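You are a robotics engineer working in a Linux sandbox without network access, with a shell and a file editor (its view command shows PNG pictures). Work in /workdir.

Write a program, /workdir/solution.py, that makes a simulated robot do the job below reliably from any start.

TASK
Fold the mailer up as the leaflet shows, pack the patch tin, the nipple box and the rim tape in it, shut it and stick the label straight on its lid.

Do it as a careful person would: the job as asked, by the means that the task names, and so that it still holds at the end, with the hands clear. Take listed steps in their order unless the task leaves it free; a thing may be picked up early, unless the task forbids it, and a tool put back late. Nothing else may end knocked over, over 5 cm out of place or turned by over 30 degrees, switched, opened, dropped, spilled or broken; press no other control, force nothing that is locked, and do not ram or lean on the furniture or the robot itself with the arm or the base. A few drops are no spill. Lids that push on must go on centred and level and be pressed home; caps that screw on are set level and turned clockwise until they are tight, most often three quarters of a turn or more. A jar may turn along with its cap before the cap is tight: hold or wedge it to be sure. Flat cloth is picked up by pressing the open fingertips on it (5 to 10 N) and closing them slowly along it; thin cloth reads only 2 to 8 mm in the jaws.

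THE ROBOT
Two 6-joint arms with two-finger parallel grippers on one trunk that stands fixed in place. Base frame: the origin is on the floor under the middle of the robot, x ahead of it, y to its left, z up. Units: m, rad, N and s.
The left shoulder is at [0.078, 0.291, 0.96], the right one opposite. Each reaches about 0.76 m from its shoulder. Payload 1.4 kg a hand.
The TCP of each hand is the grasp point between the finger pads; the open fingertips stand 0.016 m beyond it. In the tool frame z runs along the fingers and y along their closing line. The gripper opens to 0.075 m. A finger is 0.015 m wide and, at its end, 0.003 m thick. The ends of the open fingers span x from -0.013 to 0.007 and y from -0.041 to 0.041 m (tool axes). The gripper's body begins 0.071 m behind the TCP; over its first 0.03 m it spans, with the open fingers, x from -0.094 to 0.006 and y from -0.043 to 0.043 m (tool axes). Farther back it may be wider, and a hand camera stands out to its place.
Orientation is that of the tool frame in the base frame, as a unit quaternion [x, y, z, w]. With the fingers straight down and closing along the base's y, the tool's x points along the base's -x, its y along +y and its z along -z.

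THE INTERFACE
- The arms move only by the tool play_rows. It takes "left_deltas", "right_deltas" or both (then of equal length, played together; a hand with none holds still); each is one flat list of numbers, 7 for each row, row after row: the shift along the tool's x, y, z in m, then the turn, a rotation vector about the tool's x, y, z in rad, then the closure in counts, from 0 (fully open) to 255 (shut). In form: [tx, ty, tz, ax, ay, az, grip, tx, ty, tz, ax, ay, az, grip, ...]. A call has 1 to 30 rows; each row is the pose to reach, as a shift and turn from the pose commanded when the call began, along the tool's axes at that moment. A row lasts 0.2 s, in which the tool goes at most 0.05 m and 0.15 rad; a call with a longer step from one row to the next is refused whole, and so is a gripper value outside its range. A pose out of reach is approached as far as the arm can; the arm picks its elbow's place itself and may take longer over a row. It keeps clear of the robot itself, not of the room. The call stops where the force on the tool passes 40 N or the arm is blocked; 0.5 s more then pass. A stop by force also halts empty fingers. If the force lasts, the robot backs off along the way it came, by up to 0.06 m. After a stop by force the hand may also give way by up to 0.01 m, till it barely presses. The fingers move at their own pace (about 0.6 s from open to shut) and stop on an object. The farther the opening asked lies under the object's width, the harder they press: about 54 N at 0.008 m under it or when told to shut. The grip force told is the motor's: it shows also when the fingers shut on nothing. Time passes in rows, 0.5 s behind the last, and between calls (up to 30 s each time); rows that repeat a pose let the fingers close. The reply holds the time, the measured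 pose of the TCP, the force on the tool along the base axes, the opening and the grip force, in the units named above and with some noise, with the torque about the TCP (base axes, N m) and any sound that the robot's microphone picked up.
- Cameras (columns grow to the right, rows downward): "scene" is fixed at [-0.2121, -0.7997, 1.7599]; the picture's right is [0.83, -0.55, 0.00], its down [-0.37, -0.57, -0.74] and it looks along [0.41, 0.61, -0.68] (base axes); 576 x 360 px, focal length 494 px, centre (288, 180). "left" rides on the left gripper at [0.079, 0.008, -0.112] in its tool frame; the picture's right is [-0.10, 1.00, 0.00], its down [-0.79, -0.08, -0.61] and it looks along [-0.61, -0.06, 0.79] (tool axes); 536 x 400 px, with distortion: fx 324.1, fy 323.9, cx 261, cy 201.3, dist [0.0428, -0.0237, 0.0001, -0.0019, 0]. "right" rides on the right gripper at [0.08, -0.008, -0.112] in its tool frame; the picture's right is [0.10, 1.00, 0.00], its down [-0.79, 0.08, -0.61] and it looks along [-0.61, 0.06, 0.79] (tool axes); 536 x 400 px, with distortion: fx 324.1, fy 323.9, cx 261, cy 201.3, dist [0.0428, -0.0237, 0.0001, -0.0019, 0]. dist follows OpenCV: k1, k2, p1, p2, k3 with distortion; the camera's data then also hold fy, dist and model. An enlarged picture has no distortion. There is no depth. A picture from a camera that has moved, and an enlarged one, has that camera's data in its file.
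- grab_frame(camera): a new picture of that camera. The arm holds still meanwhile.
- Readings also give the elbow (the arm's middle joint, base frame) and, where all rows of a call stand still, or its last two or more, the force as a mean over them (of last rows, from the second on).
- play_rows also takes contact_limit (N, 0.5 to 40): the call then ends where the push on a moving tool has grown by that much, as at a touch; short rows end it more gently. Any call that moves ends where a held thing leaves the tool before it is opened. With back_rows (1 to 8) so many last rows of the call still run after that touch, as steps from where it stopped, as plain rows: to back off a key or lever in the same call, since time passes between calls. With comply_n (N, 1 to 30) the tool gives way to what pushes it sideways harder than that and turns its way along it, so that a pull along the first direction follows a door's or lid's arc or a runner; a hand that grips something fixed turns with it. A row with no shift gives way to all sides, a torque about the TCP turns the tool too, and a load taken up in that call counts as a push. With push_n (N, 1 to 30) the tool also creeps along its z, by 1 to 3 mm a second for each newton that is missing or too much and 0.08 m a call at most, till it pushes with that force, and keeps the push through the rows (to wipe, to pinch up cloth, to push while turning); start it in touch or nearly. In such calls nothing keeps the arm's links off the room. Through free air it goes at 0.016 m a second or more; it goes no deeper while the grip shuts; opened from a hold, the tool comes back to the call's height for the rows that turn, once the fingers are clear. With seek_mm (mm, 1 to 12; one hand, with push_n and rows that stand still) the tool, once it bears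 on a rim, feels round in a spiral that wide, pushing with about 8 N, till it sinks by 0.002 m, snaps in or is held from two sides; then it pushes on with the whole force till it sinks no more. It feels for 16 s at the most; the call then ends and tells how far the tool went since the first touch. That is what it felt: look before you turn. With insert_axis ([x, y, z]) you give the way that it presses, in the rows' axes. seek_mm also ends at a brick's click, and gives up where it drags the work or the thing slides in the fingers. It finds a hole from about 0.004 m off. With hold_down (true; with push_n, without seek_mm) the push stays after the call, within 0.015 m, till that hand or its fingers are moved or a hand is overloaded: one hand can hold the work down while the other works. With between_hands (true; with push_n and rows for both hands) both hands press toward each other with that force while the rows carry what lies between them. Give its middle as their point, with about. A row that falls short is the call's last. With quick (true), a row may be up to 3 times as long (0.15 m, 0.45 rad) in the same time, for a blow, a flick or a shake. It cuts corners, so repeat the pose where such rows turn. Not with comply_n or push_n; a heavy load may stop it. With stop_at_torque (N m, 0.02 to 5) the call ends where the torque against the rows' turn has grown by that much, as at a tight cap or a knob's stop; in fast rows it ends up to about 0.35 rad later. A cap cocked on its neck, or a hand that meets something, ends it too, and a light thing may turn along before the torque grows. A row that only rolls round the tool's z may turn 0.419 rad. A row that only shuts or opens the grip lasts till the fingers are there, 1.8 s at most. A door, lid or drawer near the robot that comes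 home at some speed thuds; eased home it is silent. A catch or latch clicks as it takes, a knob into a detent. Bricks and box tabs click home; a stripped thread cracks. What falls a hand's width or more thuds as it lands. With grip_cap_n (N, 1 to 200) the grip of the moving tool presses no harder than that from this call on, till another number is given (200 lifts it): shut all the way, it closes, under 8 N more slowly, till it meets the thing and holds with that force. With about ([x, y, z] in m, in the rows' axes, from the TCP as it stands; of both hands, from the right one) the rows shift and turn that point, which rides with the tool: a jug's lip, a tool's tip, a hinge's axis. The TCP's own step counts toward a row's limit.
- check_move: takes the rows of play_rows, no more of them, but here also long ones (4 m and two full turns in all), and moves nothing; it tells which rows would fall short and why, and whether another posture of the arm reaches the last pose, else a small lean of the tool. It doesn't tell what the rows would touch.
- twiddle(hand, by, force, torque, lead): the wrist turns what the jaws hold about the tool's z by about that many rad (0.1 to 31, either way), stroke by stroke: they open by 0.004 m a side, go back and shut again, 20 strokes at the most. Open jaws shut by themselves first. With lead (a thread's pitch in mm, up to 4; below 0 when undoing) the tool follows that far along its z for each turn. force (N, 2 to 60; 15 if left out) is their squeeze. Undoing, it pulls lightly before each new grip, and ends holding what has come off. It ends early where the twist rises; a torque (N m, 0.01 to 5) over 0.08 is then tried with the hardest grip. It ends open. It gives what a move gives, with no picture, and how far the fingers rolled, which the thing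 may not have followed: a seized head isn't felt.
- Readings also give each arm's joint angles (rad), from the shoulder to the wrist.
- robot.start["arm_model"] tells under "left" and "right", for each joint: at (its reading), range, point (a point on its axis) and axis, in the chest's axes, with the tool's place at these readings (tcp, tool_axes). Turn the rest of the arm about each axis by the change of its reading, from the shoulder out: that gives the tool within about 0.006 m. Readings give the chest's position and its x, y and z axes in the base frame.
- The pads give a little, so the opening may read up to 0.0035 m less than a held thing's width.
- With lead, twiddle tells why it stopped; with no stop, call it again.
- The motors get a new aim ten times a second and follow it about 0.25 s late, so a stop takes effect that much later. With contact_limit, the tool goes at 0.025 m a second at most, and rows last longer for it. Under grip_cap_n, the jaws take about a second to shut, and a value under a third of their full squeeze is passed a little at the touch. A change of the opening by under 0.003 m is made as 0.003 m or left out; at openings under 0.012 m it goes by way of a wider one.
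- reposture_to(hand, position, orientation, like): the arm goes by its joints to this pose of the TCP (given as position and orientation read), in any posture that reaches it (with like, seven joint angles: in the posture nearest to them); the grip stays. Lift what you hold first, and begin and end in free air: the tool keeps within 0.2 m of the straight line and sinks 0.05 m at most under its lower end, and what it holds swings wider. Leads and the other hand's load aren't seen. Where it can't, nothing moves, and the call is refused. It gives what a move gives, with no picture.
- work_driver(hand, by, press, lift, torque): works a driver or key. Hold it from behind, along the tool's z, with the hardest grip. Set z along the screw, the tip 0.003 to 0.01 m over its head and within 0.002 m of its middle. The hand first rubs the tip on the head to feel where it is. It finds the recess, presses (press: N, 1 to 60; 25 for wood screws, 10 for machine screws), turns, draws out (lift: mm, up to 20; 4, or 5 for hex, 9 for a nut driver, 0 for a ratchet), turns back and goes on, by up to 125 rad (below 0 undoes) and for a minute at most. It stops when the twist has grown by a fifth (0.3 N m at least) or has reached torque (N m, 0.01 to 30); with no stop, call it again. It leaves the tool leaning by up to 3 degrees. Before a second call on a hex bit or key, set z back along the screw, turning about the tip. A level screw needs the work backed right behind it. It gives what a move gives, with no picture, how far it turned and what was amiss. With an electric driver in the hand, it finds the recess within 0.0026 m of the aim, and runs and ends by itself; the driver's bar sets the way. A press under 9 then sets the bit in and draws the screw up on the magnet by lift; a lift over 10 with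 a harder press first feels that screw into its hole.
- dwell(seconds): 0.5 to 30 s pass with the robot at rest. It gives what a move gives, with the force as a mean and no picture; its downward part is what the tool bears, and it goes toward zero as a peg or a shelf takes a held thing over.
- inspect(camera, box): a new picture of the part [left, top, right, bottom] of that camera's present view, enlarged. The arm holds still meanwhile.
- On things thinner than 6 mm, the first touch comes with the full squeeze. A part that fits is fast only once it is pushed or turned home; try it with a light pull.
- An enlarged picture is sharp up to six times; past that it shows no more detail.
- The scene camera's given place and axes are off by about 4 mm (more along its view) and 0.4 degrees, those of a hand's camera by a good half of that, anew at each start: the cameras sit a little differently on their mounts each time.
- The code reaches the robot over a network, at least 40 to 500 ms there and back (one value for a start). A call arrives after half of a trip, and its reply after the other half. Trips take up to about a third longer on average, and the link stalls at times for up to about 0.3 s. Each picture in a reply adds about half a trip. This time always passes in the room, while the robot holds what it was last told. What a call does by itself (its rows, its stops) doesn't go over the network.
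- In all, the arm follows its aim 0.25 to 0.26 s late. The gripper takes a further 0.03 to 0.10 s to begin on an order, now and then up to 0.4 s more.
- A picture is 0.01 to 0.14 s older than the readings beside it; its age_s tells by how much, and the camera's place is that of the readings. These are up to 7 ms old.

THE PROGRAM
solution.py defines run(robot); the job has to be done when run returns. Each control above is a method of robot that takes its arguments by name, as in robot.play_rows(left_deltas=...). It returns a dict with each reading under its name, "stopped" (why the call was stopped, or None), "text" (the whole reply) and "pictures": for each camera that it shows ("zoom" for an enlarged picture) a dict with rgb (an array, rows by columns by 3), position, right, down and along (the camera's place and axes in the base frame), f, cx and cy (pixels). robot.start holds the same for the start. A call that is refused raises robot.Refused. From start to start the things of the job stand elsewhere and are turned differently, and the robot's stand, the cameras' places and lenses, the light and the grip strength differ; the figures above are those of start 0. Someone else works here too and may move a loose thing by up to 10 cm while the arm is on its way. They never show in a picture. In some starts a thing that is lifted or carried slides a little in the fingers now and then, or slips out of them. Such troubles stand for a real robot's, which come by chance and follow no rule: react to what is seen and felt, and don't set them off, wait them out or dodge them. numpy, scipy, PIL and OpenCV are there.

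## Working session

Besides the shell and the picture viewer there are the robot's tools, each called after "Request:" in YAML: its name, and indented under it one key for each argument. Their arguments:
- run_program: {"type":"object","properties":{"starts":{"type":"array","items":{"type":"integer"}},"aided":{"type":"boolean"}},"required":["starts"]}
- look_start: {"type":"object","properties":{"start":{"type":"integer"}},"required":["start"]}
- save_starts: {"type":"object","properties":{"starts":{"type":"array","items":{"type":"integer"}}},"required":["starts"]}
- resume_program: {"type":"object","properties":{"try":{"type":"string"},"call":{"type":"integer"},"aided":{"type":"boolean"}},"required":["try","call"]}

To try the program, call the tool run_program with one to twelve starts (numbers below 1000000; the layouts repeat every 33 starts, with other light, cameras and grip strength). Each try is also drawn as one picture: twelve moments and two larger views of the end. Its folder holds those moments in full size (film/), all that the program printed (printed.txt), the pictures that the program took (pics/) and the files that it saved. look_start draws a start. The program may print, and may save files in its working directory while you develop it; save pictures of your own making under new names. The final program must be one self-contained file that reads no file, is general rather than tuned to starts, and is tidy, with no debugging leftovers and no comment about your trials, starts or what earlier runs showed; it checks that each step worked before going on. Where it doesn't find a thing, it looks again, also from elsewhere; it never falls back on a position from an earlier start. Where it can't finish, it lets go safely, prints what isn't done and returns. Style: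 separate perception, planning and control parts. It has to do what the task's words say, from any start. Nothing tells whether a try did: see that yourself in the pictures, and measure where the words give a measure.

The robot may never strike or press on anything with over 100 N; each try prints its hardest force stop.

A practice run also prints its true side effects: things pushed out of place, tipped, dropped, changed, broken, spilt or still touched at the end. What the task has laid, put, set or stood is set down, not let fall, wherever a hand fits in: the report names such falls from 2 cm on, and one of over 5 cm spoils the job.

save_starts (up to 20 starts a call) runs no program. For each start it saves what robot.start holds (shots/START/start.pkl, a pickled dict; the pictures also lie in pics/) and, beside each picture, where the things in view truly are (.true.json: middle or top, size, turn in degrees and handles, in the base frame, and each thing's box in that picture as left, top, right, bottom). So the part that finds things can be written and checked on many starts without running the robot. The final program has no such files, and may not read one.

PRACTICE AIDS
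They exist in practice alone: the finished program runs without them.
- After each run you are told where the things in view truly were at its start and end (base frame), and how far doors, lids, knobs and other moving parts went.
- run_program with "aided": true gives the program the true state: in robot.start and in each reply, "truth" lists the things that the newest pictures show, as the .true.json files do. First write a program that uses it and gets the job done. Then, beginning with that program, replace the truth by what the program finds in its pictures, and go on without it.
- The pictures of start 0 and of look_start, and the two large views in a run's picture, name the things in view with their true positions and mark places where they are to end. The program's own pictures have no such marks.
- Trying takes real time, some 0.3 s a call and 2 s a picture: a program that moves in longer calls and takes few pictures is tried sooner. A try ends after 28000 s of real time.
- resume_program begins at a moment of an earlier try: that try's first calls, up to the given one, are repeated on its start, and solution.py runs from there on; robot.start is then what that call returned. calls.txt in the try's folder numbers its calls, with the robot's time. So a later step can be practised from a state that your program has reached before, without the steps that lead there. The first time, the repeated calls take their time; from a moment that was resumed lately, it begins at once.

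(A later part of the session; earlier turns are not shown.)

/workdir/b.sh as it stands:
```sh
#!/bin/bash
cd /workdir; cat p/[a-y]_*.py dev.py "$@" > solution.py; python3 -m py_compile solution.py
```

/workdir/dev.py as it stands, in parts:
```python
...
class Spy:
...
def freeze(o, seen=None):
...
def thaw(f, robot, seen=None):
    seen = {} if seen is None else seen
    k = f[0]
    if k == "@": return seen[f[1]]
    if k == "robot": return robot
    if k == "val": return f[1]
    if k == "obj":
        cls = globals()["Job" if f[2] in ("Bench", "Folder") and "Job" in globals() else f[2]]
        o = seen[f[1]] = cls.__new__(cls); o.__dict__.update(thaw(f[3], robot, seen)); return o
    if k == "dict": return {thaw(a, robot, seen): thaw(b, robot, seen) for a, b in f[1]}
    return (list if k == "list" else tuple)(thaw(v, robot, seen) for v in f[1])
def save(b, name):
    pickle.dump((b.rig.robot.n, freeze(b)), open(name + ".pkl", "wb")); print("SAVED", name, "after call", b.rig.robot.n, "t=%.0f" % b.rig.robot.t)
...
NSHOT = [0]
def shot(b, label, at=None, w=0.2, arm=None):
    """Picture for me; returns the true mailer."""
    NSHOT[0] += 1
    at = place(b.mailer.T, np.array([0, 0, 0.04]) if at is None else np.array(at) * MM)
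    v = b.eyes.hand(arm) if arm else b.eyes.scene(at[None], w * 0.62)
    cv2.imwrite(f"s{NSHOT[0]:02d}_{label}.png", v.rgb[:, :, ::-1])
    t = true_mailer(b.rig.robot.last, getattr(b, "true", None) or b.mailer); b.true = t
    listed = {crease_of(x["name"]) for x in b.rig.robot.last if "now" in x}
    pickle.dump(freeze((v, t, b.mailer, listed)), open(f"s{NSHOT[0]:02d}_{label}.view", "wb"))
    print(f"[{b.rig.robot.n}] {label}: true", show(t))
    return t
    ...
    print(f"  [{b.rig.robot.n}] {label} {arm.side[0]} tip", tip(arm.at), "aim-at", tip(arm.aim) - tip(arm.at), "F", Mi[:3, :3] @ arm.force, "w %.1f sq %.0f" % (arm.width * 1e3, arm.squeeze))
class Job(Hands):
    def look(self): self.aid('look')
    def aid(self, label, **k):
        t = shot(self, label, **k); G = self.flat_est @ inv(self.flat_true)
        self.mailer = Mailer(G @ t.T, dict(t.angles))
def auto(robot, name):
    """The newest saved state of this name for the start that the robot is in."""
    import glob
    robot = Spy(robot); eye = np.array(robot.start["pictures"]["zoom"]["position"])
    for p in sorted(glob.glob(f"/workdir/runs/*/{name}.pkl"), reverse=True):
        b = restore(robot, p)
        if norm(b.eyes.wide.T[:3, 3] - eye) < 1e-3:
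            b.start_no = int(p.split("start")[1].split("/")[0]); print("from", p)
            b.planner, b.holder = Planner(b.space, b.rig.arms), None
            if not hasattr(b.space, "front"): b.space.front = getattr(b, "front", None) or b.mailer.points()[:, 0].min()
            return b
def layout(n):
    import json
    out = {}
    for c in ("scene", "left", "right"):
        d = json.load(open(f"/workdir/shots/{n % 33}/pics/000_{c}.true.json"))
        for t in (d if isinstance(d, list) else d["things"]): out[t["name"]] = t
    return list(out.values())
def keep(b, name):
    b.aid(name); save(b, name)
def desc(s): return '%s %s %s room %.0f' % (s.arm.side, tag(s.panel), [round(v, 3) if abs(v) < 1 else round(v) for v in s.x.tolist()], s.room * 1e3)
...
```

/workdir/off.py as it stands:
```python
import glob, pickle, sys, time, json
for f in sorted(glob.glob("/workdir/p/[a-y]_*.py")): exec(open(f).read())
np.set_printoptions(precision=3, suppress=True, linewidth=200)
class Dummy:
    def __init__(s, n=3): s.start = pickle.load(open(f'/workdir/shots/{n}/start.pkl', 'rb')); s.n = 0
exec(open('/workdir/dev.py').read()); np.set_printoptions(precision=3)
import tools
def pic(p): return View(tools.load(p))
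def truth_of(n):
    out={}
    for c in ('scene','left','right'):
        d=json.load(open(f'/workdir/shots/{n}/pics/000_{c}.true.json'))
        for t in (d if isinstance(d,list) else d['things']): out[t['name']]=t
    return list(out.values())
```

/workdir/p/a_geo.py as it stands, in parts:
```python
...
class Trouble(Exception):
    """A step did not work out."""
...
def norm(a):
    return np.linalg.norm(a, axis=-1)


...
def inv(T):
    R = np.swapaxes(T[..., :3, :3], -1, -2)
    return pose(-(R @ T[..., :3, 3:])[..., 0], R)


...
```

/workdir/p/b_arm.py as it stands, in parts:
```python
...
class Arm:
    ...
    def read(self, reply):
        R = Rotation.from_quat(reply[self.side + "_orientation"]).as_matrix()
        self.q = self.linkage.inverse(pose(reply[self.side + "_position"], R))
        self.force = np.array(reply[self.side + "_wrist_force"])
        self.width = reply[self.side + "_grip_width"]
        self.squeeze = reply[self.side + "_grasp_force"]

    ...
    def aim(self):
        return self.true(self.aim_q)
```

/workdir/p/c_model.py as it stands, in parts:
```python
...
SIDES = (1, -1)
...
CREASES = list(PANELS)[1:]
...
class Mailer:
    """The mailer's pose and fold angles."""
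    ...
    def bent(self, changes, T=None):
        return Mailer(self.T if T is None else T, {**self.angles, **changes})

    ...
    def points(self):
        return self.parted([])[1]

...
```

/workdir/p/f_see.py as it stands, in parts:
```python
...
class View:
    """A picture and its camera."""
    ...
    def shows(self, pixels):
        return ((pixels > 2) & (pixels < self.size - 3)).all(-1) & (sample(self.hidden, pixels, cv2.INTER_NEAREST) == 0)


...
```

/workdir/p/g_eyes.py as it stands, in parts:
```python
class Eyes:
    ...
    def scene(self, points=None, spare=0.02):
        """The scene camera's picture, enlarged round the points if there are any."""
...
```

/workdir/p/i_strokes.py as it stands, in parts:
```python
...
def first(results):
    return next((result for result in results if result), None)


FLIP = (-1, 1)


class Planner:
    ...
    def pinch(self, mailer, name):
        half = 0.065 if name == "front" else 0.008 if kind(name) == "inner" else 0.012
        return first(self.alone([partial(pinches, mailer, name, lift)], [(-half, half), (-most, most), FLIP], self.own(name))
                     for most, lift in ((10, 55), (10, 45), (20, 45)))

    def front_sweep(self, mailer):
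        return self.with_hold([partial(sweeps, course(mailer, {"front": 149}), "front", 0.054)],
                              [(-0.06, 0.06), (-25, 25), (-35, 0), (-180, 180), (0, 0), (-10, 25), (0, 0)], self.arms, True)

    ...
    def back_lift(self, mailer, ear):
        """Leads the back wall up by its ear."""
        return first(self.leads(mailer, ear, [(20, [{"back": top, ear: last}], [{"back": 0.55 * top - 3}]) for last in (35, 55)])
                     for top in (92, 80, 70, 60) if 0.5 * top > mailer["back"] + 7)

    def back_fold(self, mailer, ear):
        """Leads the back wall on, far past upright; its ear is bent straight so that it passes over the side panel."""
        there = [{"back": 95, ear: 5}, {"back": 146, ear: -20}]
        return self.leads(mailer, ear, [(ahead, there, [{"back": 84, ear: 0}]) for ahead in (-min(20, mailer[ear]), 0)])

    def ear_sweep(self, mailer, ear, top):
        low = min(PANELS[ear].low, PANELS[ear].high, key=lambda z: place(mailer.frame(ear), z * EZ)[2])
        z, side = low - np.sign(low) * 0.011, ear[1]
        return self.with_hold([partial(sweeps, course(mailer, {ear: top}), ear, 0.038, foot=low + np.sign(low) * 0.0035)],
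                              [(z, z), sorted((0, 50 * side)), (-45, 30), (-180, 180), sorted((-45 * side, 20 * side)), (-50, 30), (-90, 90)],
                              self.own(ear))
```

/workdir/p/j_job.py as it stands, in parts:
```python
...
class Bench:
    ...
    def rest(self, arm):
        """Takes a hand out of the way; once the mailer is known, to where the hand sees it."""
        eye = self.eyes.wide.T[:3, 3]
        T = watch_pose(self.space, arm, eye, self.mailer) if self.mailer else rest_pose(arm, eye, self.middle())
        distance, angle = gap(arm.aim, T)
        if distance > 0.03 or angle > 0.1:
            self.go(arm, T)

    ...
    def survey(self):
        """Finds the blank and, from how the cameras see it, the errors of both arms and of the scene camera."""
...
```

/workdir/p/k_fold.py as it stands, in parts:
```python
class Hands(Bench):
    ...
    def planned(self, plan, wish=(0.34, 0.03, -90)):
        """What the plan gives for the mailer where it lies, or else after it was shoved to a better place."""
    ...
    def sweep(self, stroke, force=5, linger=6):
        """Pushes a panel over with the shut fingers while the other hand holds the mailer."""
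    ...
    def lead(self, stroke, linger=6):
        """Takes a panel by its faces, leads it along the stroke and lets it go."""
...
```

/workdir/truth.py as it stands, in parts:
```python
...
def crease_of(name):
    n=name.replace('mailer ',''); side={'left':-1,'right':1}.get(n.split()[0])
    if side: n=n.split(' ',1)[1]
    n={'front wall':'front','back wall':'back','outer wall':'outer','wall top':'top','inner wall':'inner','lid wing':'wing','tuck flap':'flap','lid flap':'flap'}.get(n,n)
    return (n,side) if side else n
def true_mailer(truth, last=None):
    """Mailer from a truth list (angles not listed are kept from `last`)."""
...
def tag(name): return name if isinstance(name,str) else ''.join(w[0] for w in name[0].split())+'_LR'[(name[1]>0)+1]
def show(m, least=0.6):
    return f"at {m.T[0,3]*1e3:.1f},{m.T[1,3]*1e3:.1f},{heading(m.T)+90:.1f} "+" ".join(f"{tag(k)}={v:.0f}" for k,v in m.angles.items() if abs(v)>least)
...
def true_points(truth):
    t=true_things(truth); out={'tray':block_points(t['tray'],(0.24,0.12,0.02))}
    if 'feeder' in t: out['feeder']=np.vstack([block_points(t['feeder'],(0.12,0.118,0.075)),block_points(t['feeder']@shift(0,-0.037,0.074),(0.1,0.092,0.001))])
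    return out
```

```bash
cd /workdir && df -h . | tail -1; du -sh runs; python3 - <<'E'
s=open('p/i_strokes.py').read()
s=s.replace('''    def ear_sweep(''','''    def front_start(self, mailer):
        """The pinch of the front wall, if the sweep can follow it."""
        return self.front_sweep(mailer.bent({"front": 25})) and self.pinch(mailer, "front")

    def back_start(self, mailer):
        """The pinch of a back ear by which the back wall can then be raised and folded."""
        return first(self.back_fold(mailer.bent({"back": 45, ear: 31}), ear) and self.back_lift(mailer.bent({ear: 21}), ear)
                     and self.pinch(mailer, ear) for ear in BACK_EARS)

    def ear_sweep(''')
s=s.replace('FLIP = (-1, 1)\n','FLIP = (-1, 1)\nBACK_EARS, FRONT_EARS = ([(name, -side) for side in SIDES] for name in ("back ear", "front ear"))\n')
open('p/i_strokes.py','w').write(s)
open('p/l_steps.py','w').write('''

class Folder(Hands):
    """Folds the mailer up, step by step as the leaflet shows."""

    def until(self, what, done, work, tries=3):
        for _ in range(tries):
            if done():
                return
            work()
        if not done():
            raise Trouble(what)

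    def raise_front(self):
        planner, wish = self.planner, (0.38, 0.02, -90)
        self.until("the front wall does not come off the table", lambda: self.mailer["front"] > 13,
                   lambda: self.pinch(self.planned(planner.front_start, wish)))
        self.until("the front wall does not stay up", lambda: self.mailer["front"] > 70,
                   lambda: self.sweep(self.planned(planner.front_sweep, wish)))

    def raise_back(self):
        planner, wish = self.planner, (0.33, 0.03, -90)

        def ear():
            return max(BACK_EARS, key=lambda name: self.mailer[name])

        def lift(mailer):
            return planner.back_lift(mailer, ear())

        self.until("no back ear comes off the table", lambda: self.mailer[ear()] > 13 or self.mailer["back"] > 20,
                   lambda: self.pinch(self.planned(planner.back_start, wish)))
        self.until("the back wall does not rise", lambda: self.mailer["back"] > 36, lambda: self.lead(self.planned(lift, wish)), 4)
        self.until("the back wall does not stay up", lambda: self.mailer["back"] > 70,
                   lambda: self.lead(self.planned(lambda mailer: planner.back_fold(mailer, ear()), wish)))

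    def turn_ears_in(self):
        for ear in BACK_EARS + FRONT_EARS:
            self.until("an ear does not stay in", lambda: self.mailer[ear] > 62,
                       lambda: self.sweep(self.planned(lambda mailer: self.planner.ear_sweep(mailer, ear, 138), (0.35, 0.02, -90)), 3, 2))
''')
s=open('dev.py').read()
a=s.index('class Job(Hands):'); e=s.index('def auto(')
s=s[:a]+'''def pack_view(v):
    d = dict(v.__dict__); d.pop("tan"); d["rgb"] = cv2.imencode(".png", v.rgb)[1]; d["hidden"] = cv2.imencode(".png", v.hidden)[1]; return d
def unpack_view(d):
    v = View.__new__(View); v.__dict__.update(d); v.rgb = cv2.imdecode(d["rgb"], 1); v.hidden = cv2.imdecode(d["hidden"], 0)
    v.tan = cv2.GaussianBlur(v.rgb[..., 0].astype(np.float32) - v.rgb[..., 2], (0, 0), 0.7); return v
class Job(Folder):
    def look(self): self.aid('look')
    def aid(self, label, **k):
        if self.holder is None:
            for arm in sorted(self.rig.arms, key=lambda a: a.aim[2, 3]): self.rest(arm)
        NSHOT[0] += 1; views, listed = [], {}
        for get in [lambda: self.eyes.scene(self.mailer.points(), 0.03)] + [partial(self.eyes.hand, a) for a in self.rig.arms]:
            views.append(get()); listed.update({t["name"]: t for t in self.rig.robot.last})
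        t = self.true = true_mailer(list(listed.values()), getattr(self, "true", None) or self.mailer)
        seen = {crease_of(x["name"]) for x in listed.values() if "now" in x}
        cv2.imwrite(f"s{NSHOT[0]:02d}_{label}.png", views[0].rgb[:, :, ::-1])
        if not hasattr(self, "flat_est"): self.flat_est, self.flat_true = self.mailer.T, t.T
        G = self.flat_est @ inv(self.flat_true); guess, self.mailer = self.mailer, Mailer(G @ t.T, dict(t.angles))
        pickle.dump(([pack_view(v) for v in views], guess.__dict__, self.mailer.__dict__, seen), open(f"s{NSHOT[0]:02d}_{label}.look", "wb"))
        print(f"[{self.rig.robot.n}] t={self.rig.robot.t:.0f} {label}:", show(t, 2), "| stale", " ".join(tag(c) for c in CREASES if c not in seen))
def begin(robot):
    b = Job(Spy(robot)); b.survey(); b.debug = None
    tr = b.rig.robot.start["truth"]; P = [t for t in tr if t["name"] == "mailer"][0]["centre"]
    b.start_no = min(range(33), key=lambda n: norm(np.subtract([t for t in layout(n) if t["name"] == "mailer"][0]["centre"], P)))
    b.space.things = true_points(layout(b.start_no)); print("layout", b.start_no, "misfit %.2f" % b.misfit)
    return b
'''+s[e:]
s=s.replace('''    pickle.dump(freeze((v, t, b.mailer, listed)), open(f"s{NSHOT[0]:02d}_{label}.view", "wb"))
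    print(f"[{b.rig.robot.n}] {label}: true", show(t))''','''    print(f"  [{b.rig.robot.n}] {label}: true", " ".join(f"{tag(c)}={t[c]:.0f}" for c in CREASES if c in listed and abs(t[c]) > 2), show(t, 999))''')
s=s.replace('''    b.aid(name); save(b, name)''','''    b.eyes.scene(b.mailer.points()); save(b, name)''')
s=s.replace('''("Bench", "Folder")''','''("Bench",)''')
open('dev.py','w').write(s)
E
cat > x/g1.py <<'E'

def run(robot):
    b = begin(robot); b.look(); keep(b, "cal")
    b.raise_front(); keep(b, "front")
    b.raise_back(); keep(b, "walls")
    b.turn_ears_in(); keep(b, "ears")
E
./b.sh x/g1.py; python3 - <<'E'
exec(open('/workdir/off.py').read())
import itertools
P=np.array([[t for t in layout(n) if t["name"]=="mailer"][0]["centre"] for n in range(33)])
d=norm(P[:,None]-P[None])+np.eye(33); print(d.min())
for n in range(33):
    t=[t for t in layout(n) if t["name"]=="mailer"][0]; print(n,np.round(t['centre'][:2],2),t['yaw'],end='; ')
E
```

```text
/dev/vda        252G  2.3G   79G   3% /
845M	runs
0.0058309518948453055
0 [0.38 0.17] -66.0; 1 [0.4  0.16] -109.0; 2 [ 0.41 -0.02] -89.0; 3 [0.41 0.01] -91.0; 4 [0.33 0.1 ] -122.0; 5 [ 0.36 -0.01] -61.0; 6 [ 0.44 -0.  ] -57.0; 7 [0.44 0.09] -74.0; 8 [0.45 0.05] -59.0; 9 [ 0.4  -0.02] -122.0; 10 [0.32 0.04] -99.0; 11 [ 0.32 -0.03] -92.0; 12 [0.3  0.09] -105.0; 13 [ 0.44 -0.06] -80.0; 14 [ 0.33 -0.09] -101.0; 15 [ 0.41 -0.05] -115.0; 16 [0.41 0.16] -58.0; 17 [ 0.38 -0.04] -112.0; 18 [0.36 0.07] -99.0; 19 [0.37 0.01] -129.0; 20 [ 0.4  -0.11] -73.0; 21 [0.39 0.1 ] -112.0; 22 [ 0.44 -0.04] -70.0; 23 [ 0.49 -0.05] -136.0; 24 [0.41 0.15] -123.0; 25 [0.36 0.1 ] -113.0; 26 [0.37 0.04] -46.0; 27 [0.36 0.01] -109.0; 28 [0.34 0.14] -97.0; 29 [0.43 0.06] -50.0; 30 [0.42 0.15] -66.0; 31 [0.33 0.11] -39.0; 32 [ 0.49 -0.06] -139.0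; 
```

```bash
cd /workdir && cat >> dev.py <<'E'
import builtins, traceback
def print(*a, **k):
    with open("log.txt", "a") as f: builtins.print(*a, **k, file=f)
def guarded(f):
    def run(robot):
        t0 = time.time()
        try: f(robot)
        except Exception as e: print(traceback.format_exc()[-900:]); builtins.print("FAILED", repr(e))
        builtins.print("real %.0f s, cpu %.0f s" % (time.time() - t0, time.process_time()))
    return run
E
sed -i 's/^def run(robot):/@guarded\ndef run(robot):/' x/g1.py && sed -i "s/^exec(open('\/workdir\/dev.py').read());/exec(open('\/workdir\/dev.py').read()); del print;/" off.py && ./b.sh x/g1.py
```

```text
(no output)
```

Request:
run_program:
  starts: [0,4,6,15,23,28]
  aided: true

```text
start 0: the program ran to its end; ended at 135 s after 85 calls; force stops 0; side effects: none; picture: runs/036_start0/film.png
truly, at the start (base frame, m): mailer middle [0.38, 0.17, 0.731], turned -66.0 degrees; patch tin middle [0.483, -0.129, 0.742], turned -5.0 degrees; mailer inside top [0.383, 0.172, 0.733], turned -66.0 degrees; nipple box middle [0.474, -0.2, 0.742], turned -14.0 degrees; rim tape middle [0.458, -0.272, 0.742], turned -9.0 degrees; label middle [0.353, 0.492, 0.805], turned -124.0 degrees; mailer front wall middle [0.295, 0.133, 0.731], turned to 0.0 degrees (shut 90.0, open 0.0); mailer left front ear middle [0.251, 0.234, 0.731], turned to -0.0 degrees (shut 90.0, open 0.0); mailer right front ear middle [0.34, 0.033, 0.731], turned to -0.0 degrees (shut 90.0, open 0.0); mailer left outer wall middle [0.329, 0.285, 0.731], turned to -0.0 degrees (shut 90.0, open 0.0); mailer left wall top middle [0.313, 0.321, 0.731], turned to 0.0 degrees (shut 90.0, open 0.0); mailer right outer wall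 middle [0.43, 0.056, 0.731], turned to -0.0 degrees (shut 90.0, open 0.0); mailer back wall middle [0.465, 0.208, 0.731], turned to -0.0 degrees (shut 90.0, open 0.0); mailer left back ear middle [0.419, 0.308, 0.731], turned to 0.0 degrees (shut 90.0, open 0.0); mailer left inner wall middle [0.298, 0.357, 0.731], turned to 0.0 degrees (shut 90.0, open 0.0); mailer right wall top middle [0.446, 0.019, 0.731], turned to 0.0 degrees (shut 90.0, open 0.0)
truly, at the end (base frame, m): mailer middle [0.378, 0.174, 0.732], turned -66.0 degrees; patch tin middle [0.483, -0.129, 0.742], turned -5.0 degrees; mailer inside top [0.382, 0.176, 0.733], turned -66.0 degrees; nipple box middle [0.474, -0.2, 0.742], turned -14.0 degrees; rim tape middle [0.458, -0.272, 0.742], turned -9.0 degrees; label middle [0.353, 0.492, 0.805], turned -124.0 degrees; mailer right inner wall middle [0.462, -0.012, 0.732], turned to 0.0 degrees (shut 90.0, open 0.0); mailer right wall top middle [0.446, 0.024, 0.732], turned to 0.0 degrees (shut 90.0, open 0.0); mailer left front ear middle [0.257, 0.24, 0.754], turned to 0.0 degrees (shut 90.0, open 0.0); mailer left wall top middle [0.311, 0.324, 0.732], turned to -0.0 degrees (shut 90.0, open 0.0); mailer right outer wall middle [0.43, 0.06, 0.732], turned to 0.0 degrees (shut 90.0, open 0.0); mailer left inner wall middle [0.294, 0.36, 0.732], turned to 0.0 degrees (shut 90.0, open 0.0); mailer left outer wall middle [0.327, 0.288, 0.732], turned to 0.0 degrees (shut 90.0, open 0.0); spares tray middle [0.471, -0.202, 0.736], turned -9.0 degrees; mailer right front ear middle [0.348, 0.039, 0.754], turned to 0.0 degrees (shut 90.0, open 0.0); mailer right back ear middle [0.507, 0.111, 0.732], turned to 0.0 degrees (shut 90.0, open 0.0)
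truly, parts that move: mailer front wall turns from 90 (shut) to 0 (open) degrees: 0 at the start, 0 to 75.9 on the way, 40.4 at the end; mailer left front ear turns from 90 (shut) to 0 (open) degrees: -0 at the start, -0 to -0 on the way, 0 at the end; mailer right front ear turns from 90 (shut) to 0 (open) degrees: -0 at the start, -0 to -0 on the way, 0 at the end; mailer left outer wall turns from 90 (shut) to 0 (open) degrees: -0 at the start, -0 to -0 on the way, 0 at the end; mailer left wall top turns from 90 (shut) to 0 (open) degrees: 0 at the start, 0 to 0 on the way, -0 at the end; mailer right outer wall turns from 90 (shut) to 0 (open) degrees: -0 at the start, -0 to -0 on the way, 0 at the end; mailer back wall turns from 90 (shut) to 0 (open) degrees: -0 at the start, -0 to -0 on the way, -0 at the end; mailer left back ear turns from 90 (shut) to 0 (open) degrees: 0 at the start, 0 to 0 on the way, 0 at the end
FAILED Trouble('the front wall does not come off the table')
real 127 s, cpu 11 s

start 4: the program ran to its end; ended at 115 s after 60 calls; force stops 0; side effects: none; picture: runs/036_start4/film.png
truly, at the start (base frame, m): mailer middle [0.334, 0.095, 0.731], turned -122.0 degrees; patch tin middle [0.413, -0.346, 0.742], turned -125.0 degrees; mailer inside top [0.337, 0.093, 0.733], turned -122.0 degrees; nipple box middle [0.356, -0.303, 0.742], turned -134.0 degrees; rim tape middle [0.3, -0.253, 0.742], turned -129.0 degrees; label middle [0.264, 0.411, 0.805], turned -86.0 degrees; spares tray middle [0.355, -0.3, 0.736], turned -129.0 degrees; mailer right lid wing middle [0.435, -0.09, 0.731], turned to 0.0 degrees (shut 90.0, open 0.0); mailer right back ear middle [0.354, -0.047, 0.731], turned to 0.0 degrees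 (shut 90.0, open 0.0); mailer right inner wall middle [0.226, -0.078, 0.731], turned to 0.0 degrees (shut 90.0, open 0.0); mailer right wall top middle [0.247, -0.045, 0.731], turned to 0.0 degrees (shut 90.0, open 0.0); mailer right outer wall middle [0.268, -0.011, 0.731], turned to -0.0 degrees (shut 90.0, open 0.0); mailer right front ear middle [0.198, 0.05, 0.731], turned to -0.0 degrees (shut 90.0, open 0.0); mailer front wall middle [0.255, 0.144, 0.731], turned to 0.0 degrees (shut 90.0, open 0.0); mailer lid middle [0.491, -0.002, 0.731], turned to -0.0 degrees (shut 90.0, open 0.0); mailer back wall middle [0.413, 0.046, 0.731], turned to -0.0 degrees (shut 90.0, open 0.0)
truly, at the end (base frame, m): mailer middle [0.335, 0.095, 0.732], turned -122.0 degrees; mailer inside top [0.338, 0.093, 0.733], turned -122.0 degrees; nipple box middle [0.356, -0.303, 0.742], turned -134.0 degrees; rim tape middle [0.3, -0.253, 0.742], turned -129.0 degrees; label middle [0.264, 0.411, 0.805], turned -86.0 degrees; mailer left back ear middle [0.471, 0.14, 0.731], turned to -0.0 degrees (shut 90.0, open 0.0); mailer left lid wing middle [0.546, 0.086, 0.732], turned to 0.0 degrees (shut 90.0, open 0.0); mailer back wall middle [0.414, 0.046, 0.731], turned to -0.0 degrees (shut 90.0, open 0.0); mailer lid middle [0.491, -0.002, 0.732], turned to 0.0 degrees (shut 90.0, open 0.0); mailer left outer wall middle [0.401, 0.201, 0.732], turned to 0.0 degrees (shut 90.0, open 0.0); mailer left wall top middle [0.422, 0.235, 0.732], turned to 0.0 degrees (shut 90.0, open 0.0); mailer left inner wall middle [0.442, 0.268, 0.732], turned to -0.0 degrees (shut 90.0, open 0.0); mailer tuck flap middle [0.566, -0.049, 0.732], turned to 0.0 degrees (shut 90.0, open 0.0); mailer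 right front ear middle [0.202, 0.048, 0.748], turned to 0.0 degrees (shut 90.0, open 0.0); mailer front wall middle [0.26, 0.142, 0.748], turned to 27.4 degrees (shut 90.0, open 0.0); mailer right back ear middle [0.354, -0.047, 0.732], turned to 0.0 degrees (shut 90.0, open 0.0)
truly, parts that move: mailer right lid wing turns from 90 (shut) to 0 (open) degrees: 0 at the start, 0 to 0 on the way, 0 at the end; mailer right back ear turns from 90 (shut) to 0 (open) degrees: 0 at the start, 0 to 0 on the way, 0 at the end; mailer right inner wall turns from 90 (shut) to 0 (open) degrees: 0 at the start, 0 to 0 on the way, -0 at the end; mailer right wall top turns from 90 (shut) to 0 (open) degrees: 0 at the start, 0 to 0 on the way, -0 at the end; mailer right outer wall turns from 90 (shut) to 0 (open) degrees: -0 at the start, -0 to -0 on the way, 0 at the end; mailer right front ear turns from 90 (shut) to 0 (open) degrees: -0 at the start, -0 to -0 on the way, 0 at the end; mailer front wall turns from 90 (shut) to 0 (open) degrees: 0 at the start, 0 to 55.2 on the way, 27.4 at the end; mailer lid turns from 90 (shut) to 0 (open) degrees: -0 at the start, -0 to -0 on the way, 0 at the end
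FAILED Trouble('the right hand was stopped on its way: stopped in row 7 (right hand): the arm was blocked (forearm on the other arm); the commanded pose is now the measured one')
real 91 s, cpu 8 s

start 6: the program ran to its end; ended at 193 s after 102 calls; force stops 0; side effects: none; picture: runs/036_start6/film.png
truly, at the start (base frame, m): mailer middle [0.436, -0.002, 0.731], turned -57.0 degrees; patch tin middle [0.351, -0.472, 0.742], turned 160.0 degrees; mailer inside top [0.44, 0.001, 0.733], turned -57.0 degrees; nipple box middle [0.378, -0.405, 0.742], turned 151.0 degrees; rim tape middle [0.412, -0.339, 0.742], turned 156.0 degrees; label middle [0.45, 0.326, 0.805], turned -84.0 degrees; blue nipple driver middle [0.462, 0.49, 0.796], turned -90.0 degrees; rim plug middle [0.353, 0.476, 0.752], turned -90.0 degrees; rim plug middle [0.353, 0.512, 0.752], turned -90.0 degrees; driver holder middle [0.46, 0.49, 0.753], turned -90.0 degrees; rim plug middle [0.353, 0.548, 0.752], turned -90.0 degrees; label feeder middle [0.487, 0.33, 0.767], turned -84.0 degrees; plug rack middle [0.335, 0.53, 0.741], turned -90.0 degrees; rim plug middle [0.353, 0.584, 0.752], turned -90.0 degrees; spares tray middle [0.381, -0.404, 0.736], turned 156.0 degrees; front wheel middle [0.455, 0.745, 0.93], turned -90.0 degrees
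truly, at the end (base frame, m): mailer middle [0.333, 0.03, 0.732], turned -70.0 degrees; patch tin middle [0.351, -0.472, 0.742], turned 160.0 degrees; mailer inside top [0.337, 0.031, 0.733], turned -70.0 degrees; nipple box middle [0.378, -0.405, 0.742], turned 151.0 degrees; rim tape middle [0.412, -0.339, 0.742], turned 156.0 degrees; label middle [0.45, 0.326, 0.805], turned -84.0 degrees; mailer right front ear middle [0.313, -0.095, 0.766], turned to -4.2 degrees (shut 90.0, open 0.0); mailer front wall middle [0.277, 0.009, 0.767], turned to 83.4 degrees (shut 90.0, open 0.0); mailer right outer wall middle [0.377, -0.087, 0.732], turned to 0.0 degrees (shut 90.0, open 0.0); mailer right wall top middle [0.391, -0.125, 0.732], turned to 0.0 degrees (shut 90.0, open 0.0); mailer right inner wall middle [0.405, -0.161, 0.732], turned to 0.0 degrees (shut 90.0, open 0.0); mailer left front ear middle [0.237, 0.111, 0.766], turned to -4.2 degrees (shut 90.0, open 0.0); mailer left inner wall middle [0.262, 0.221, 0.732], turned to 0.0 degrees (shut 90.0, open 0.0); mailer left wall top middle [0.276, 0.184, 0.732], turned to -0.0 degrees (shut 90.0, open 0.0); mailer left outer wall middle [0.29, 0.147, 0.732], turned to 0.0 degrees (shut 90.0, open 0.0); mailer right back ear middle [0.458, -0.041, 0.732], turned to 0.0 degrees (shut 90.0, open 0.0)
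truly, parts that move: mailer right front ear turns from 90 (shut) to 0 (open) degrees: -0 at the start, -16.9 to -0 on the way, -4.2 at the end; mailer right inner wall turns from 90 (shut) to 0 (open) degrees: 0 at the start, 0 to 0 on the way, 0 at the end; mailer right wall top turns from 90 (shut) to 0 (open) degrees: 0 at the start, 0 to 0 on the way, 0 at the end; mailer front wall turns from 90 (shut) to 0 (open) degrees: 0 at the start, 0 to 144.2 on the way, 83.4 at the end; mailer left inner wall turns from 90 (shut) to 0 (open) degrees: 0 at the start, 0 to 0 on the way, 0 at the end; mailer left outer wall turns from 90 (shut) to 0 (open) degrees: -0 at the start, -0 to -0 on the way, 0 at the end; mailer left wall top turns from 90 (shut) to 0 (open) degrees: 0 at the start, 0 to 0 on the way, -0 at the end; mailer left front ear turns from 90 (shut) to 0 (open) degrees: -0 at the start, -4.2 to -0 on the way, -4.2 at the end
FAILED Trouble('the hands find no room for the work')
real 190 s, cpu 29 s

start 15: the program ran to its end; ended at 225 s after 116 calls; force stops 0; side effects: none; picture: runs/036_start15/film.png
truly, at the start (base frame, m): mailer middle [0.409, -0.049, 0.731], turned -115.0 degrees; patch tin middle [0.408, -0.476, 0.742], turned -153.0 degrees; mailer inside top [0.413, -0.051, 0.733], turned -115.0 degrees; nipple box middle [0.379, -0.41, 0.742], turned -162.0 degrees; rim tape middle [0.354, -0.34, 0.742], turned -157.0 degrees; label middle [0.332, 0.328, 0.805], turned -93.0 degrees; blue nipple driver middle [0.412, 0.49, 0.796], turned -90.0 degrees; label feeder middle [0.369, 0.326, 0.767], turned -93.0 degrees; driver holder middle [0.41, 0.49, 0.753], turned -90.0 degrees; mailer right inner wall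 middle [0.323, -0.234, 0.731], turned to 0.0 degrees (shut 90.0, open 0.0); spares tray middle [0.38, -0.407, 0.736], turned -157.0 degrees; mailer right wall top middle [0.339, -0.199, 0.731], turned to 0.0 degrees (shut 90.0, open 0.0); plug rack middle [0.285, 0.53, 0.741], turned -90.0 degrees; mailer right outer wall middle [0.356, -0.163, 0.731], turned to -0.0 degrees (shut 90.0, open 0.0); mailer right back ear middle [0.446, -0.188, 0.731], turned to 0.0 degrees (shut 90.0, open 0.0); mailer right front ear middle [0.28, -0.11, 0.731], turned to -0.0 degrees (shut 90.0, open 0.0)
truly, at the end (base frame, m): mailer middle [0.329, 0.011, 0.732], turned -102.0 degrees; patch tin middle [0.408, -0.476, 0.742], turned -153.0 degrees; mailer inside top [0.332, 0.011, 0.733], turned -102.0 degrees; nipple box middle [0.379, -0.41, 0.742], turned -162.0 degrees; rim tape middle [0.354, -0.34, 0.742], turned -157.0 degrees; mailer left front ear middle [0.288, 0.132, 0.766], turned to -9.6 degrees (shut 90.0, open 0.0); mailer left wall top middle [0.362, 0.173, 0.732], turned to -0.0 degrees (shut 90.0, open 0.0); mailer left outer wall middle [0.354, 0.134, 0.732], turned to 0.0 degrees (shut 90.0, open 0.0); mailer left inner wall middle [0.37, 0.211, 0.732], turned to 0.0 degrees (shut 90.0, open 0.0); mailer front wall middle [0.27, 0.024, 0.767], turned to 84.0 degrees (shut 90.0, open 0.0); label feeder middle [0.369, 0.326, 0.767], turned -93.0 degrees; mailer right front ear middle [0.243, -0.083, 0.766], turned to -9.6 degrees (shut 90.0, open 0.0); mailer left back ear middle [0.441, 0.1, 0.732], turned to 0.1 degrees (shut 90.0, open 0.0); mailer right inner wall middle [0.287, -0.188, 0.732], turned to -0.0 degrees (shut 90.0, open 0.0); mailer right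 wall top middle [0.295, -0.15, 0.732], turned to 0.1 degrees (shut 90.0, open 0.0); mailer right outer wall middle [0.303, -0.111, 0.732], turned to 0.0 degrees (shut 90.0, open 0.0)
truly, parts that move: mailer right inner wall turns from 90 (shut) to 0 (open) degrees: 0 at the start, 0 to 0 on the way, -0 at the end; mailer right wall top turns from 90 (shut) to 0 (open) degrees: 0 at the start, 0 to 0.1 on the way, 0.1 at the end; mailer right outer wall turns from 90 (shut) to 0 (open) degrees: -0 at the start, -0 to -0 on the way, 0 at the end; mailer right back ear turns from 90 (shut) to 0 (open) degrees: 0 at the start, 0 to 0 on the way, 0 at the end; mailer right front ear turns from 90 (shut) to 0 (open) degrees: -0 at the start, -23.5 to -0 on the way, -9.6 at the end; mailer front wall turns from 90 (shut) to 0 (open) degrees: 0 at the start, 0 to 145.2 on the way, 84 at the end; mailer left front ear turns from 90 (shut) to 0 (open) degrees: -0 at the start, -23.5 to -0 on the way, -9.6 at the end; mailer left outer wall turns from 90 (shut) to 0 (open) degrees: -0 at the start, -0 to -0 on the way, 0 at the end
FAILED Trouble('the hands find no room for the work')
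real 222 s, cpu 30 s

start 23: the program ran to its end; ended at 127 s after 65 calls; force stops 0; side effects: none; picture: runs/036_start23/film.png
truly, at the start (base frame, m): mailer middle [0.489, -0.052, 0.731], turned -136.0 degrees; patch tin middle [0.436, -0.384, 0.742], turned 79.0 degrees; mailer inside top [0.491, -0.055, 0.733], turned -136.0 degrees; nipple box middle [0.506, -0.402, 0.742], turned 70.0 degrees; rim tape middle [0.576, -0.425, 0.742], turned 75.0 degrees; label middle [0.48, 0.232, 0.805], turned -82.0 degrees; blue nipple driver middle [0.512, 0.44, 0.796], turned -90.0 degrees; rim plug middle [0.367, 0.426, 0.752], turned -90.0 degrees; rim plug middle [0.403, 0.426, 0.752], turned -90.0 degrees; rim plug middle [0.367, 0.462, 0.752], turned -90.0 degrees; rim plug middle [0.403, 0.462, 0.752], turned -90.0 degrees; rim plug middle [0.367, 0.498, 0.752], turned -90.0 degrees; rim plug middle [0.403, 0.498, 0.752], turned -90.0 degrees; plug rack middle [0.385, 0.48, 0.741], turned -90.0 degrees; rim plug middle [0.367, 0.534, 0.752], turned -90.0 degrees; rim plug middle [0.403, 0.534, 0.752], turned -90.0 degrees
truly, at the end (base frame, m): mailer middle [0.489, -0.052, 0.732], turned -137.0 degrees; patch tin middle [0.436, -0.384, 0.742], turned 79.0 degrees; mailer inside top [0.492, -0.055, 0.733], turned -137.0 degrees; nipple box middle [0.506, -0.402, 0.742], turned 70.0 degrees; rim tape middle [0.576, -0.425, 0.742], turned 75.0 degrees; label middle [0.48, 0.232, 0.805], turned -82.0 degrees; mailer right front ear middle [0.366, -0.083, 0.766], turned to -0.8 degrees (shut 90.0, open 0.0); mailer front wall middle [0.447, -0.008, 0.767], turned to 82.2 degrees (shut 90.0, open 0.0); mailer right outer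 wall middle [0.398, -0.138, 0.732], turned to 0.0 degrees (shut 90.0, open 0.0); mailer right wall top middle [0.369, -0.165, 0.732], turned to 0.0 degrees (shut 90.0, open 0.0); mailer right inner wall middle [0.341, -0.192, 0.732], turned to -0.0 degrees (shut 90.0, open 0.0); mailer left front ear middle [0.526, 0.068, 0.766], turned to -0.8 degrees (shut 90.0, open 0.0); mailer right back ear middle [0.472, -0.194, 0.732], turned to 0.1 degrees (shut 90.0, open 0.0); mailer back wall middle [0.553, -0.12, 0.732], turned to -0.0 degrees (shut 90.0, open 0.0); mailer left outer wall middle [0.58, 0.034, 0.732], turned to -0.0 degrees (shut 90.0, open 0.0); mailer left wall top middle [0.609, 0.061, 0.732], turned to 0.0 degrees (shut 90.0, open 0.0)
truly, parts that move: mailer front wall turns from 90 (shut) to 0 (open) degrees: 0 at the start, 0 to 140.7 on the way, 82.2 at the end; mailer right front ear turns from 90 (shut) to 0 (open) degrees: -0 at the start, -8.6 to -0 on the way, -0.8 at the end; mailer right outer wall turns from 90 (shut) to 0 (open) degrees: -0 at the start, -0 to -0 on the way, 0 at the end; mailer right wall top turns from 90 (shut) to 0 (open) degrees: 0 at the start, 0 to 0 on the way, 0 at the end; mailer left front ear turns from 90 (shut) to 0 (open) degrees: -0 at the start, -0.8 to -0 on the way, -0.8 at the end; mailer back wall turns from 90 (shut) to 0 (open) degrees: -0 at the start, -0 to -0 on the way, -0 at the end; mailer left outer wall turns from 90 (shut) to 0 (open) degrees: -0 at the start, -0 to -0 on the way, -0 at the end; mailer right inner wall turns from 90 (shut) to 0 (open) degrees: 0 at the start, 0 to 0 on the way, -0 at the end
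FAILED Trouble('the right hand was stopped on its way: out of reach')
real 114 s, cpu 9 s

start 28: the program ran to its end; ended at 138 s after 74 calls; force stops 0; side effects: none; picture: runs/036_start28/film.png
truly, at the start (base frame, m): mailer middle [0.341, 0.143, 0.731], turned -97.0 degrees; patch tin middle [0.415, -0.249, 0.742], turned -100.0 degrees; mailer inside top [0.344, 0.143, 0.733], turned -97.0 degrees; nipple box middle [0.344, -0.234, 0.742], turned -109.0 degrees; rim tape middle [0.273, -0.212, 0.742], turned -104.0 degrees; label middle [0.389, 0.501, 0.805], turned -103.0 degrees; mailer right inner wall middle [0.317, -0.059, 0.731], turned to 0.0 degrees (shut 90.0, open 0.0); mailer right wall top middle [0.321, -0.02, 0.731], turned to 0.0 degrees (shut 90.0, open 0.0); mailer right outer wall middle [0.326, 0.019, 0.731], turned to -0.0 degrees (shut 90.0, open 0.0); mailer right back ear middle [0.419, 0.023, 0.731], turned to 0.0 degrees (shut 90.0, open 0.0); mailer right front ear middle [0.237, 0.044, 0.731], turned to -0.0 degrees (shut 90.0, open 0.0); spares tray middle [0.343, -0.232, 0.736], turned -104.0 degrees; mailer front wall middle [0.248, 0.154, 0.731], turned to 0.0 degrees (shut 90.0, open 0.0); mailer right lid wing middle [0.511, 0.019, 0.731], turned to 0.0 degrees (shut 90.0, open 0.0); mailer left front ear middle [0.262, 0.263, 0.731], turned to -0.0 degrees (shut 90.0, open 0.0); mailer left outer wall middle [0.355, 0.267, 0.731], turned to -0.0 degrees (shut 90.0, open 0.0)
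truly, at the end (base frame, m): mailer middle [0.341, 0.143, 0.732], turned -97.0 degrees; patch tin middle [0.415, -0.249, 0.742], turned -100.0 degrees; mailer inside top [0.345, 0.142, 0.733], turned -97.0 degrees; nipple box middle [0.344, -0.234, 0.742], turned -109.0 degrees; rim tape middle [0.273, -0.212, 0.742], turned -104.0 degrees; label middle [0.389, 0.501, 0.805], turned -103.0 degrees; mailer back wall middle [0.433, 0.132, 0.732], turned to -0.0 degrees (shut 90.0, open 0.0); mailer front wall middle [0.252, 0.153, 0.748], turned to 26.5 degrees (shut 90.0, open 0.0); mailer lid middle [0.524, 0.122, 0.732], turned to 0.0 degrees (shut 90.0, open 0.0); mailer left back ear middle [0.444, 0.242, 0.732], turned to 0.0 degrees (shut 90.0, open 0.0); mailer left lid wing middle [0.535, 0.225, 0.732], turned to 0.0 degrees (shut 90.0, open 0.0); mailer left front ear middle [0.266, 0.262, 0.747], turned to 0.0 degrees (shut 90.0, open 0.0); mailer right front ear middle [0.241, 0.043, 0.747], turned to 0.0 degrees (shut 90.0, open 0.0); mailer right back ear middle [0.419, 0.023, 0.732], turned to 0.0 degrees (shut 90.0, open 0.0); mailer left outer wall middle [0.355, 0.267, 0.732], turned to 0.5 degrees (shut 90.0, open 0.0); mailer right lid wing middle [0.512, 0.018, 0.732], turned to 0.0 degrees (shut 90.0, open 0.0)
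truly, parts that move: mailer right inner wall turns from 90 (shut) to 0 (open) degrees: 0 at the start, 0 to 0 on the way, 0 at the end; mailer right wall top turns from 90 (shut) to 0 (open) degrees: 0 at the start, 0 to 0 on the way, 0 at the end; mailer right outer wall turns from 90 (shut) to 0 (open) degrees: -0 at the start, -0 to 0.5 on the way, 0.5 at the end; mailer right back ear turns from 90 (shut) to 0 (open) degrees: 0 at the start, 0 to 0 on the way, 0 at the end; mailer right front ear turns from 90 (shut) to 0 (open) degrees: -0 at the start, -0 to -0 on the way, 0 at the end; mailer front wall turns from 90 (shut) to 0 (open) degrees: 0 at the start, 0 to 53.3 on the way, 26.5 at the end; mailer right lid wing turns from 90 (shut) to 0 (open) degrees: 0 at the start, 0 to 0 on the way, 0 at the end; mailer left front ear turns from 90 (shut) to 0 (open) degrees: -0 at the start, -0 to -0 on the way, 0 at the end
FAILED Trouble('the right hand was stopped on its way: out of reach')
real 119 s, cpu 11 s
```

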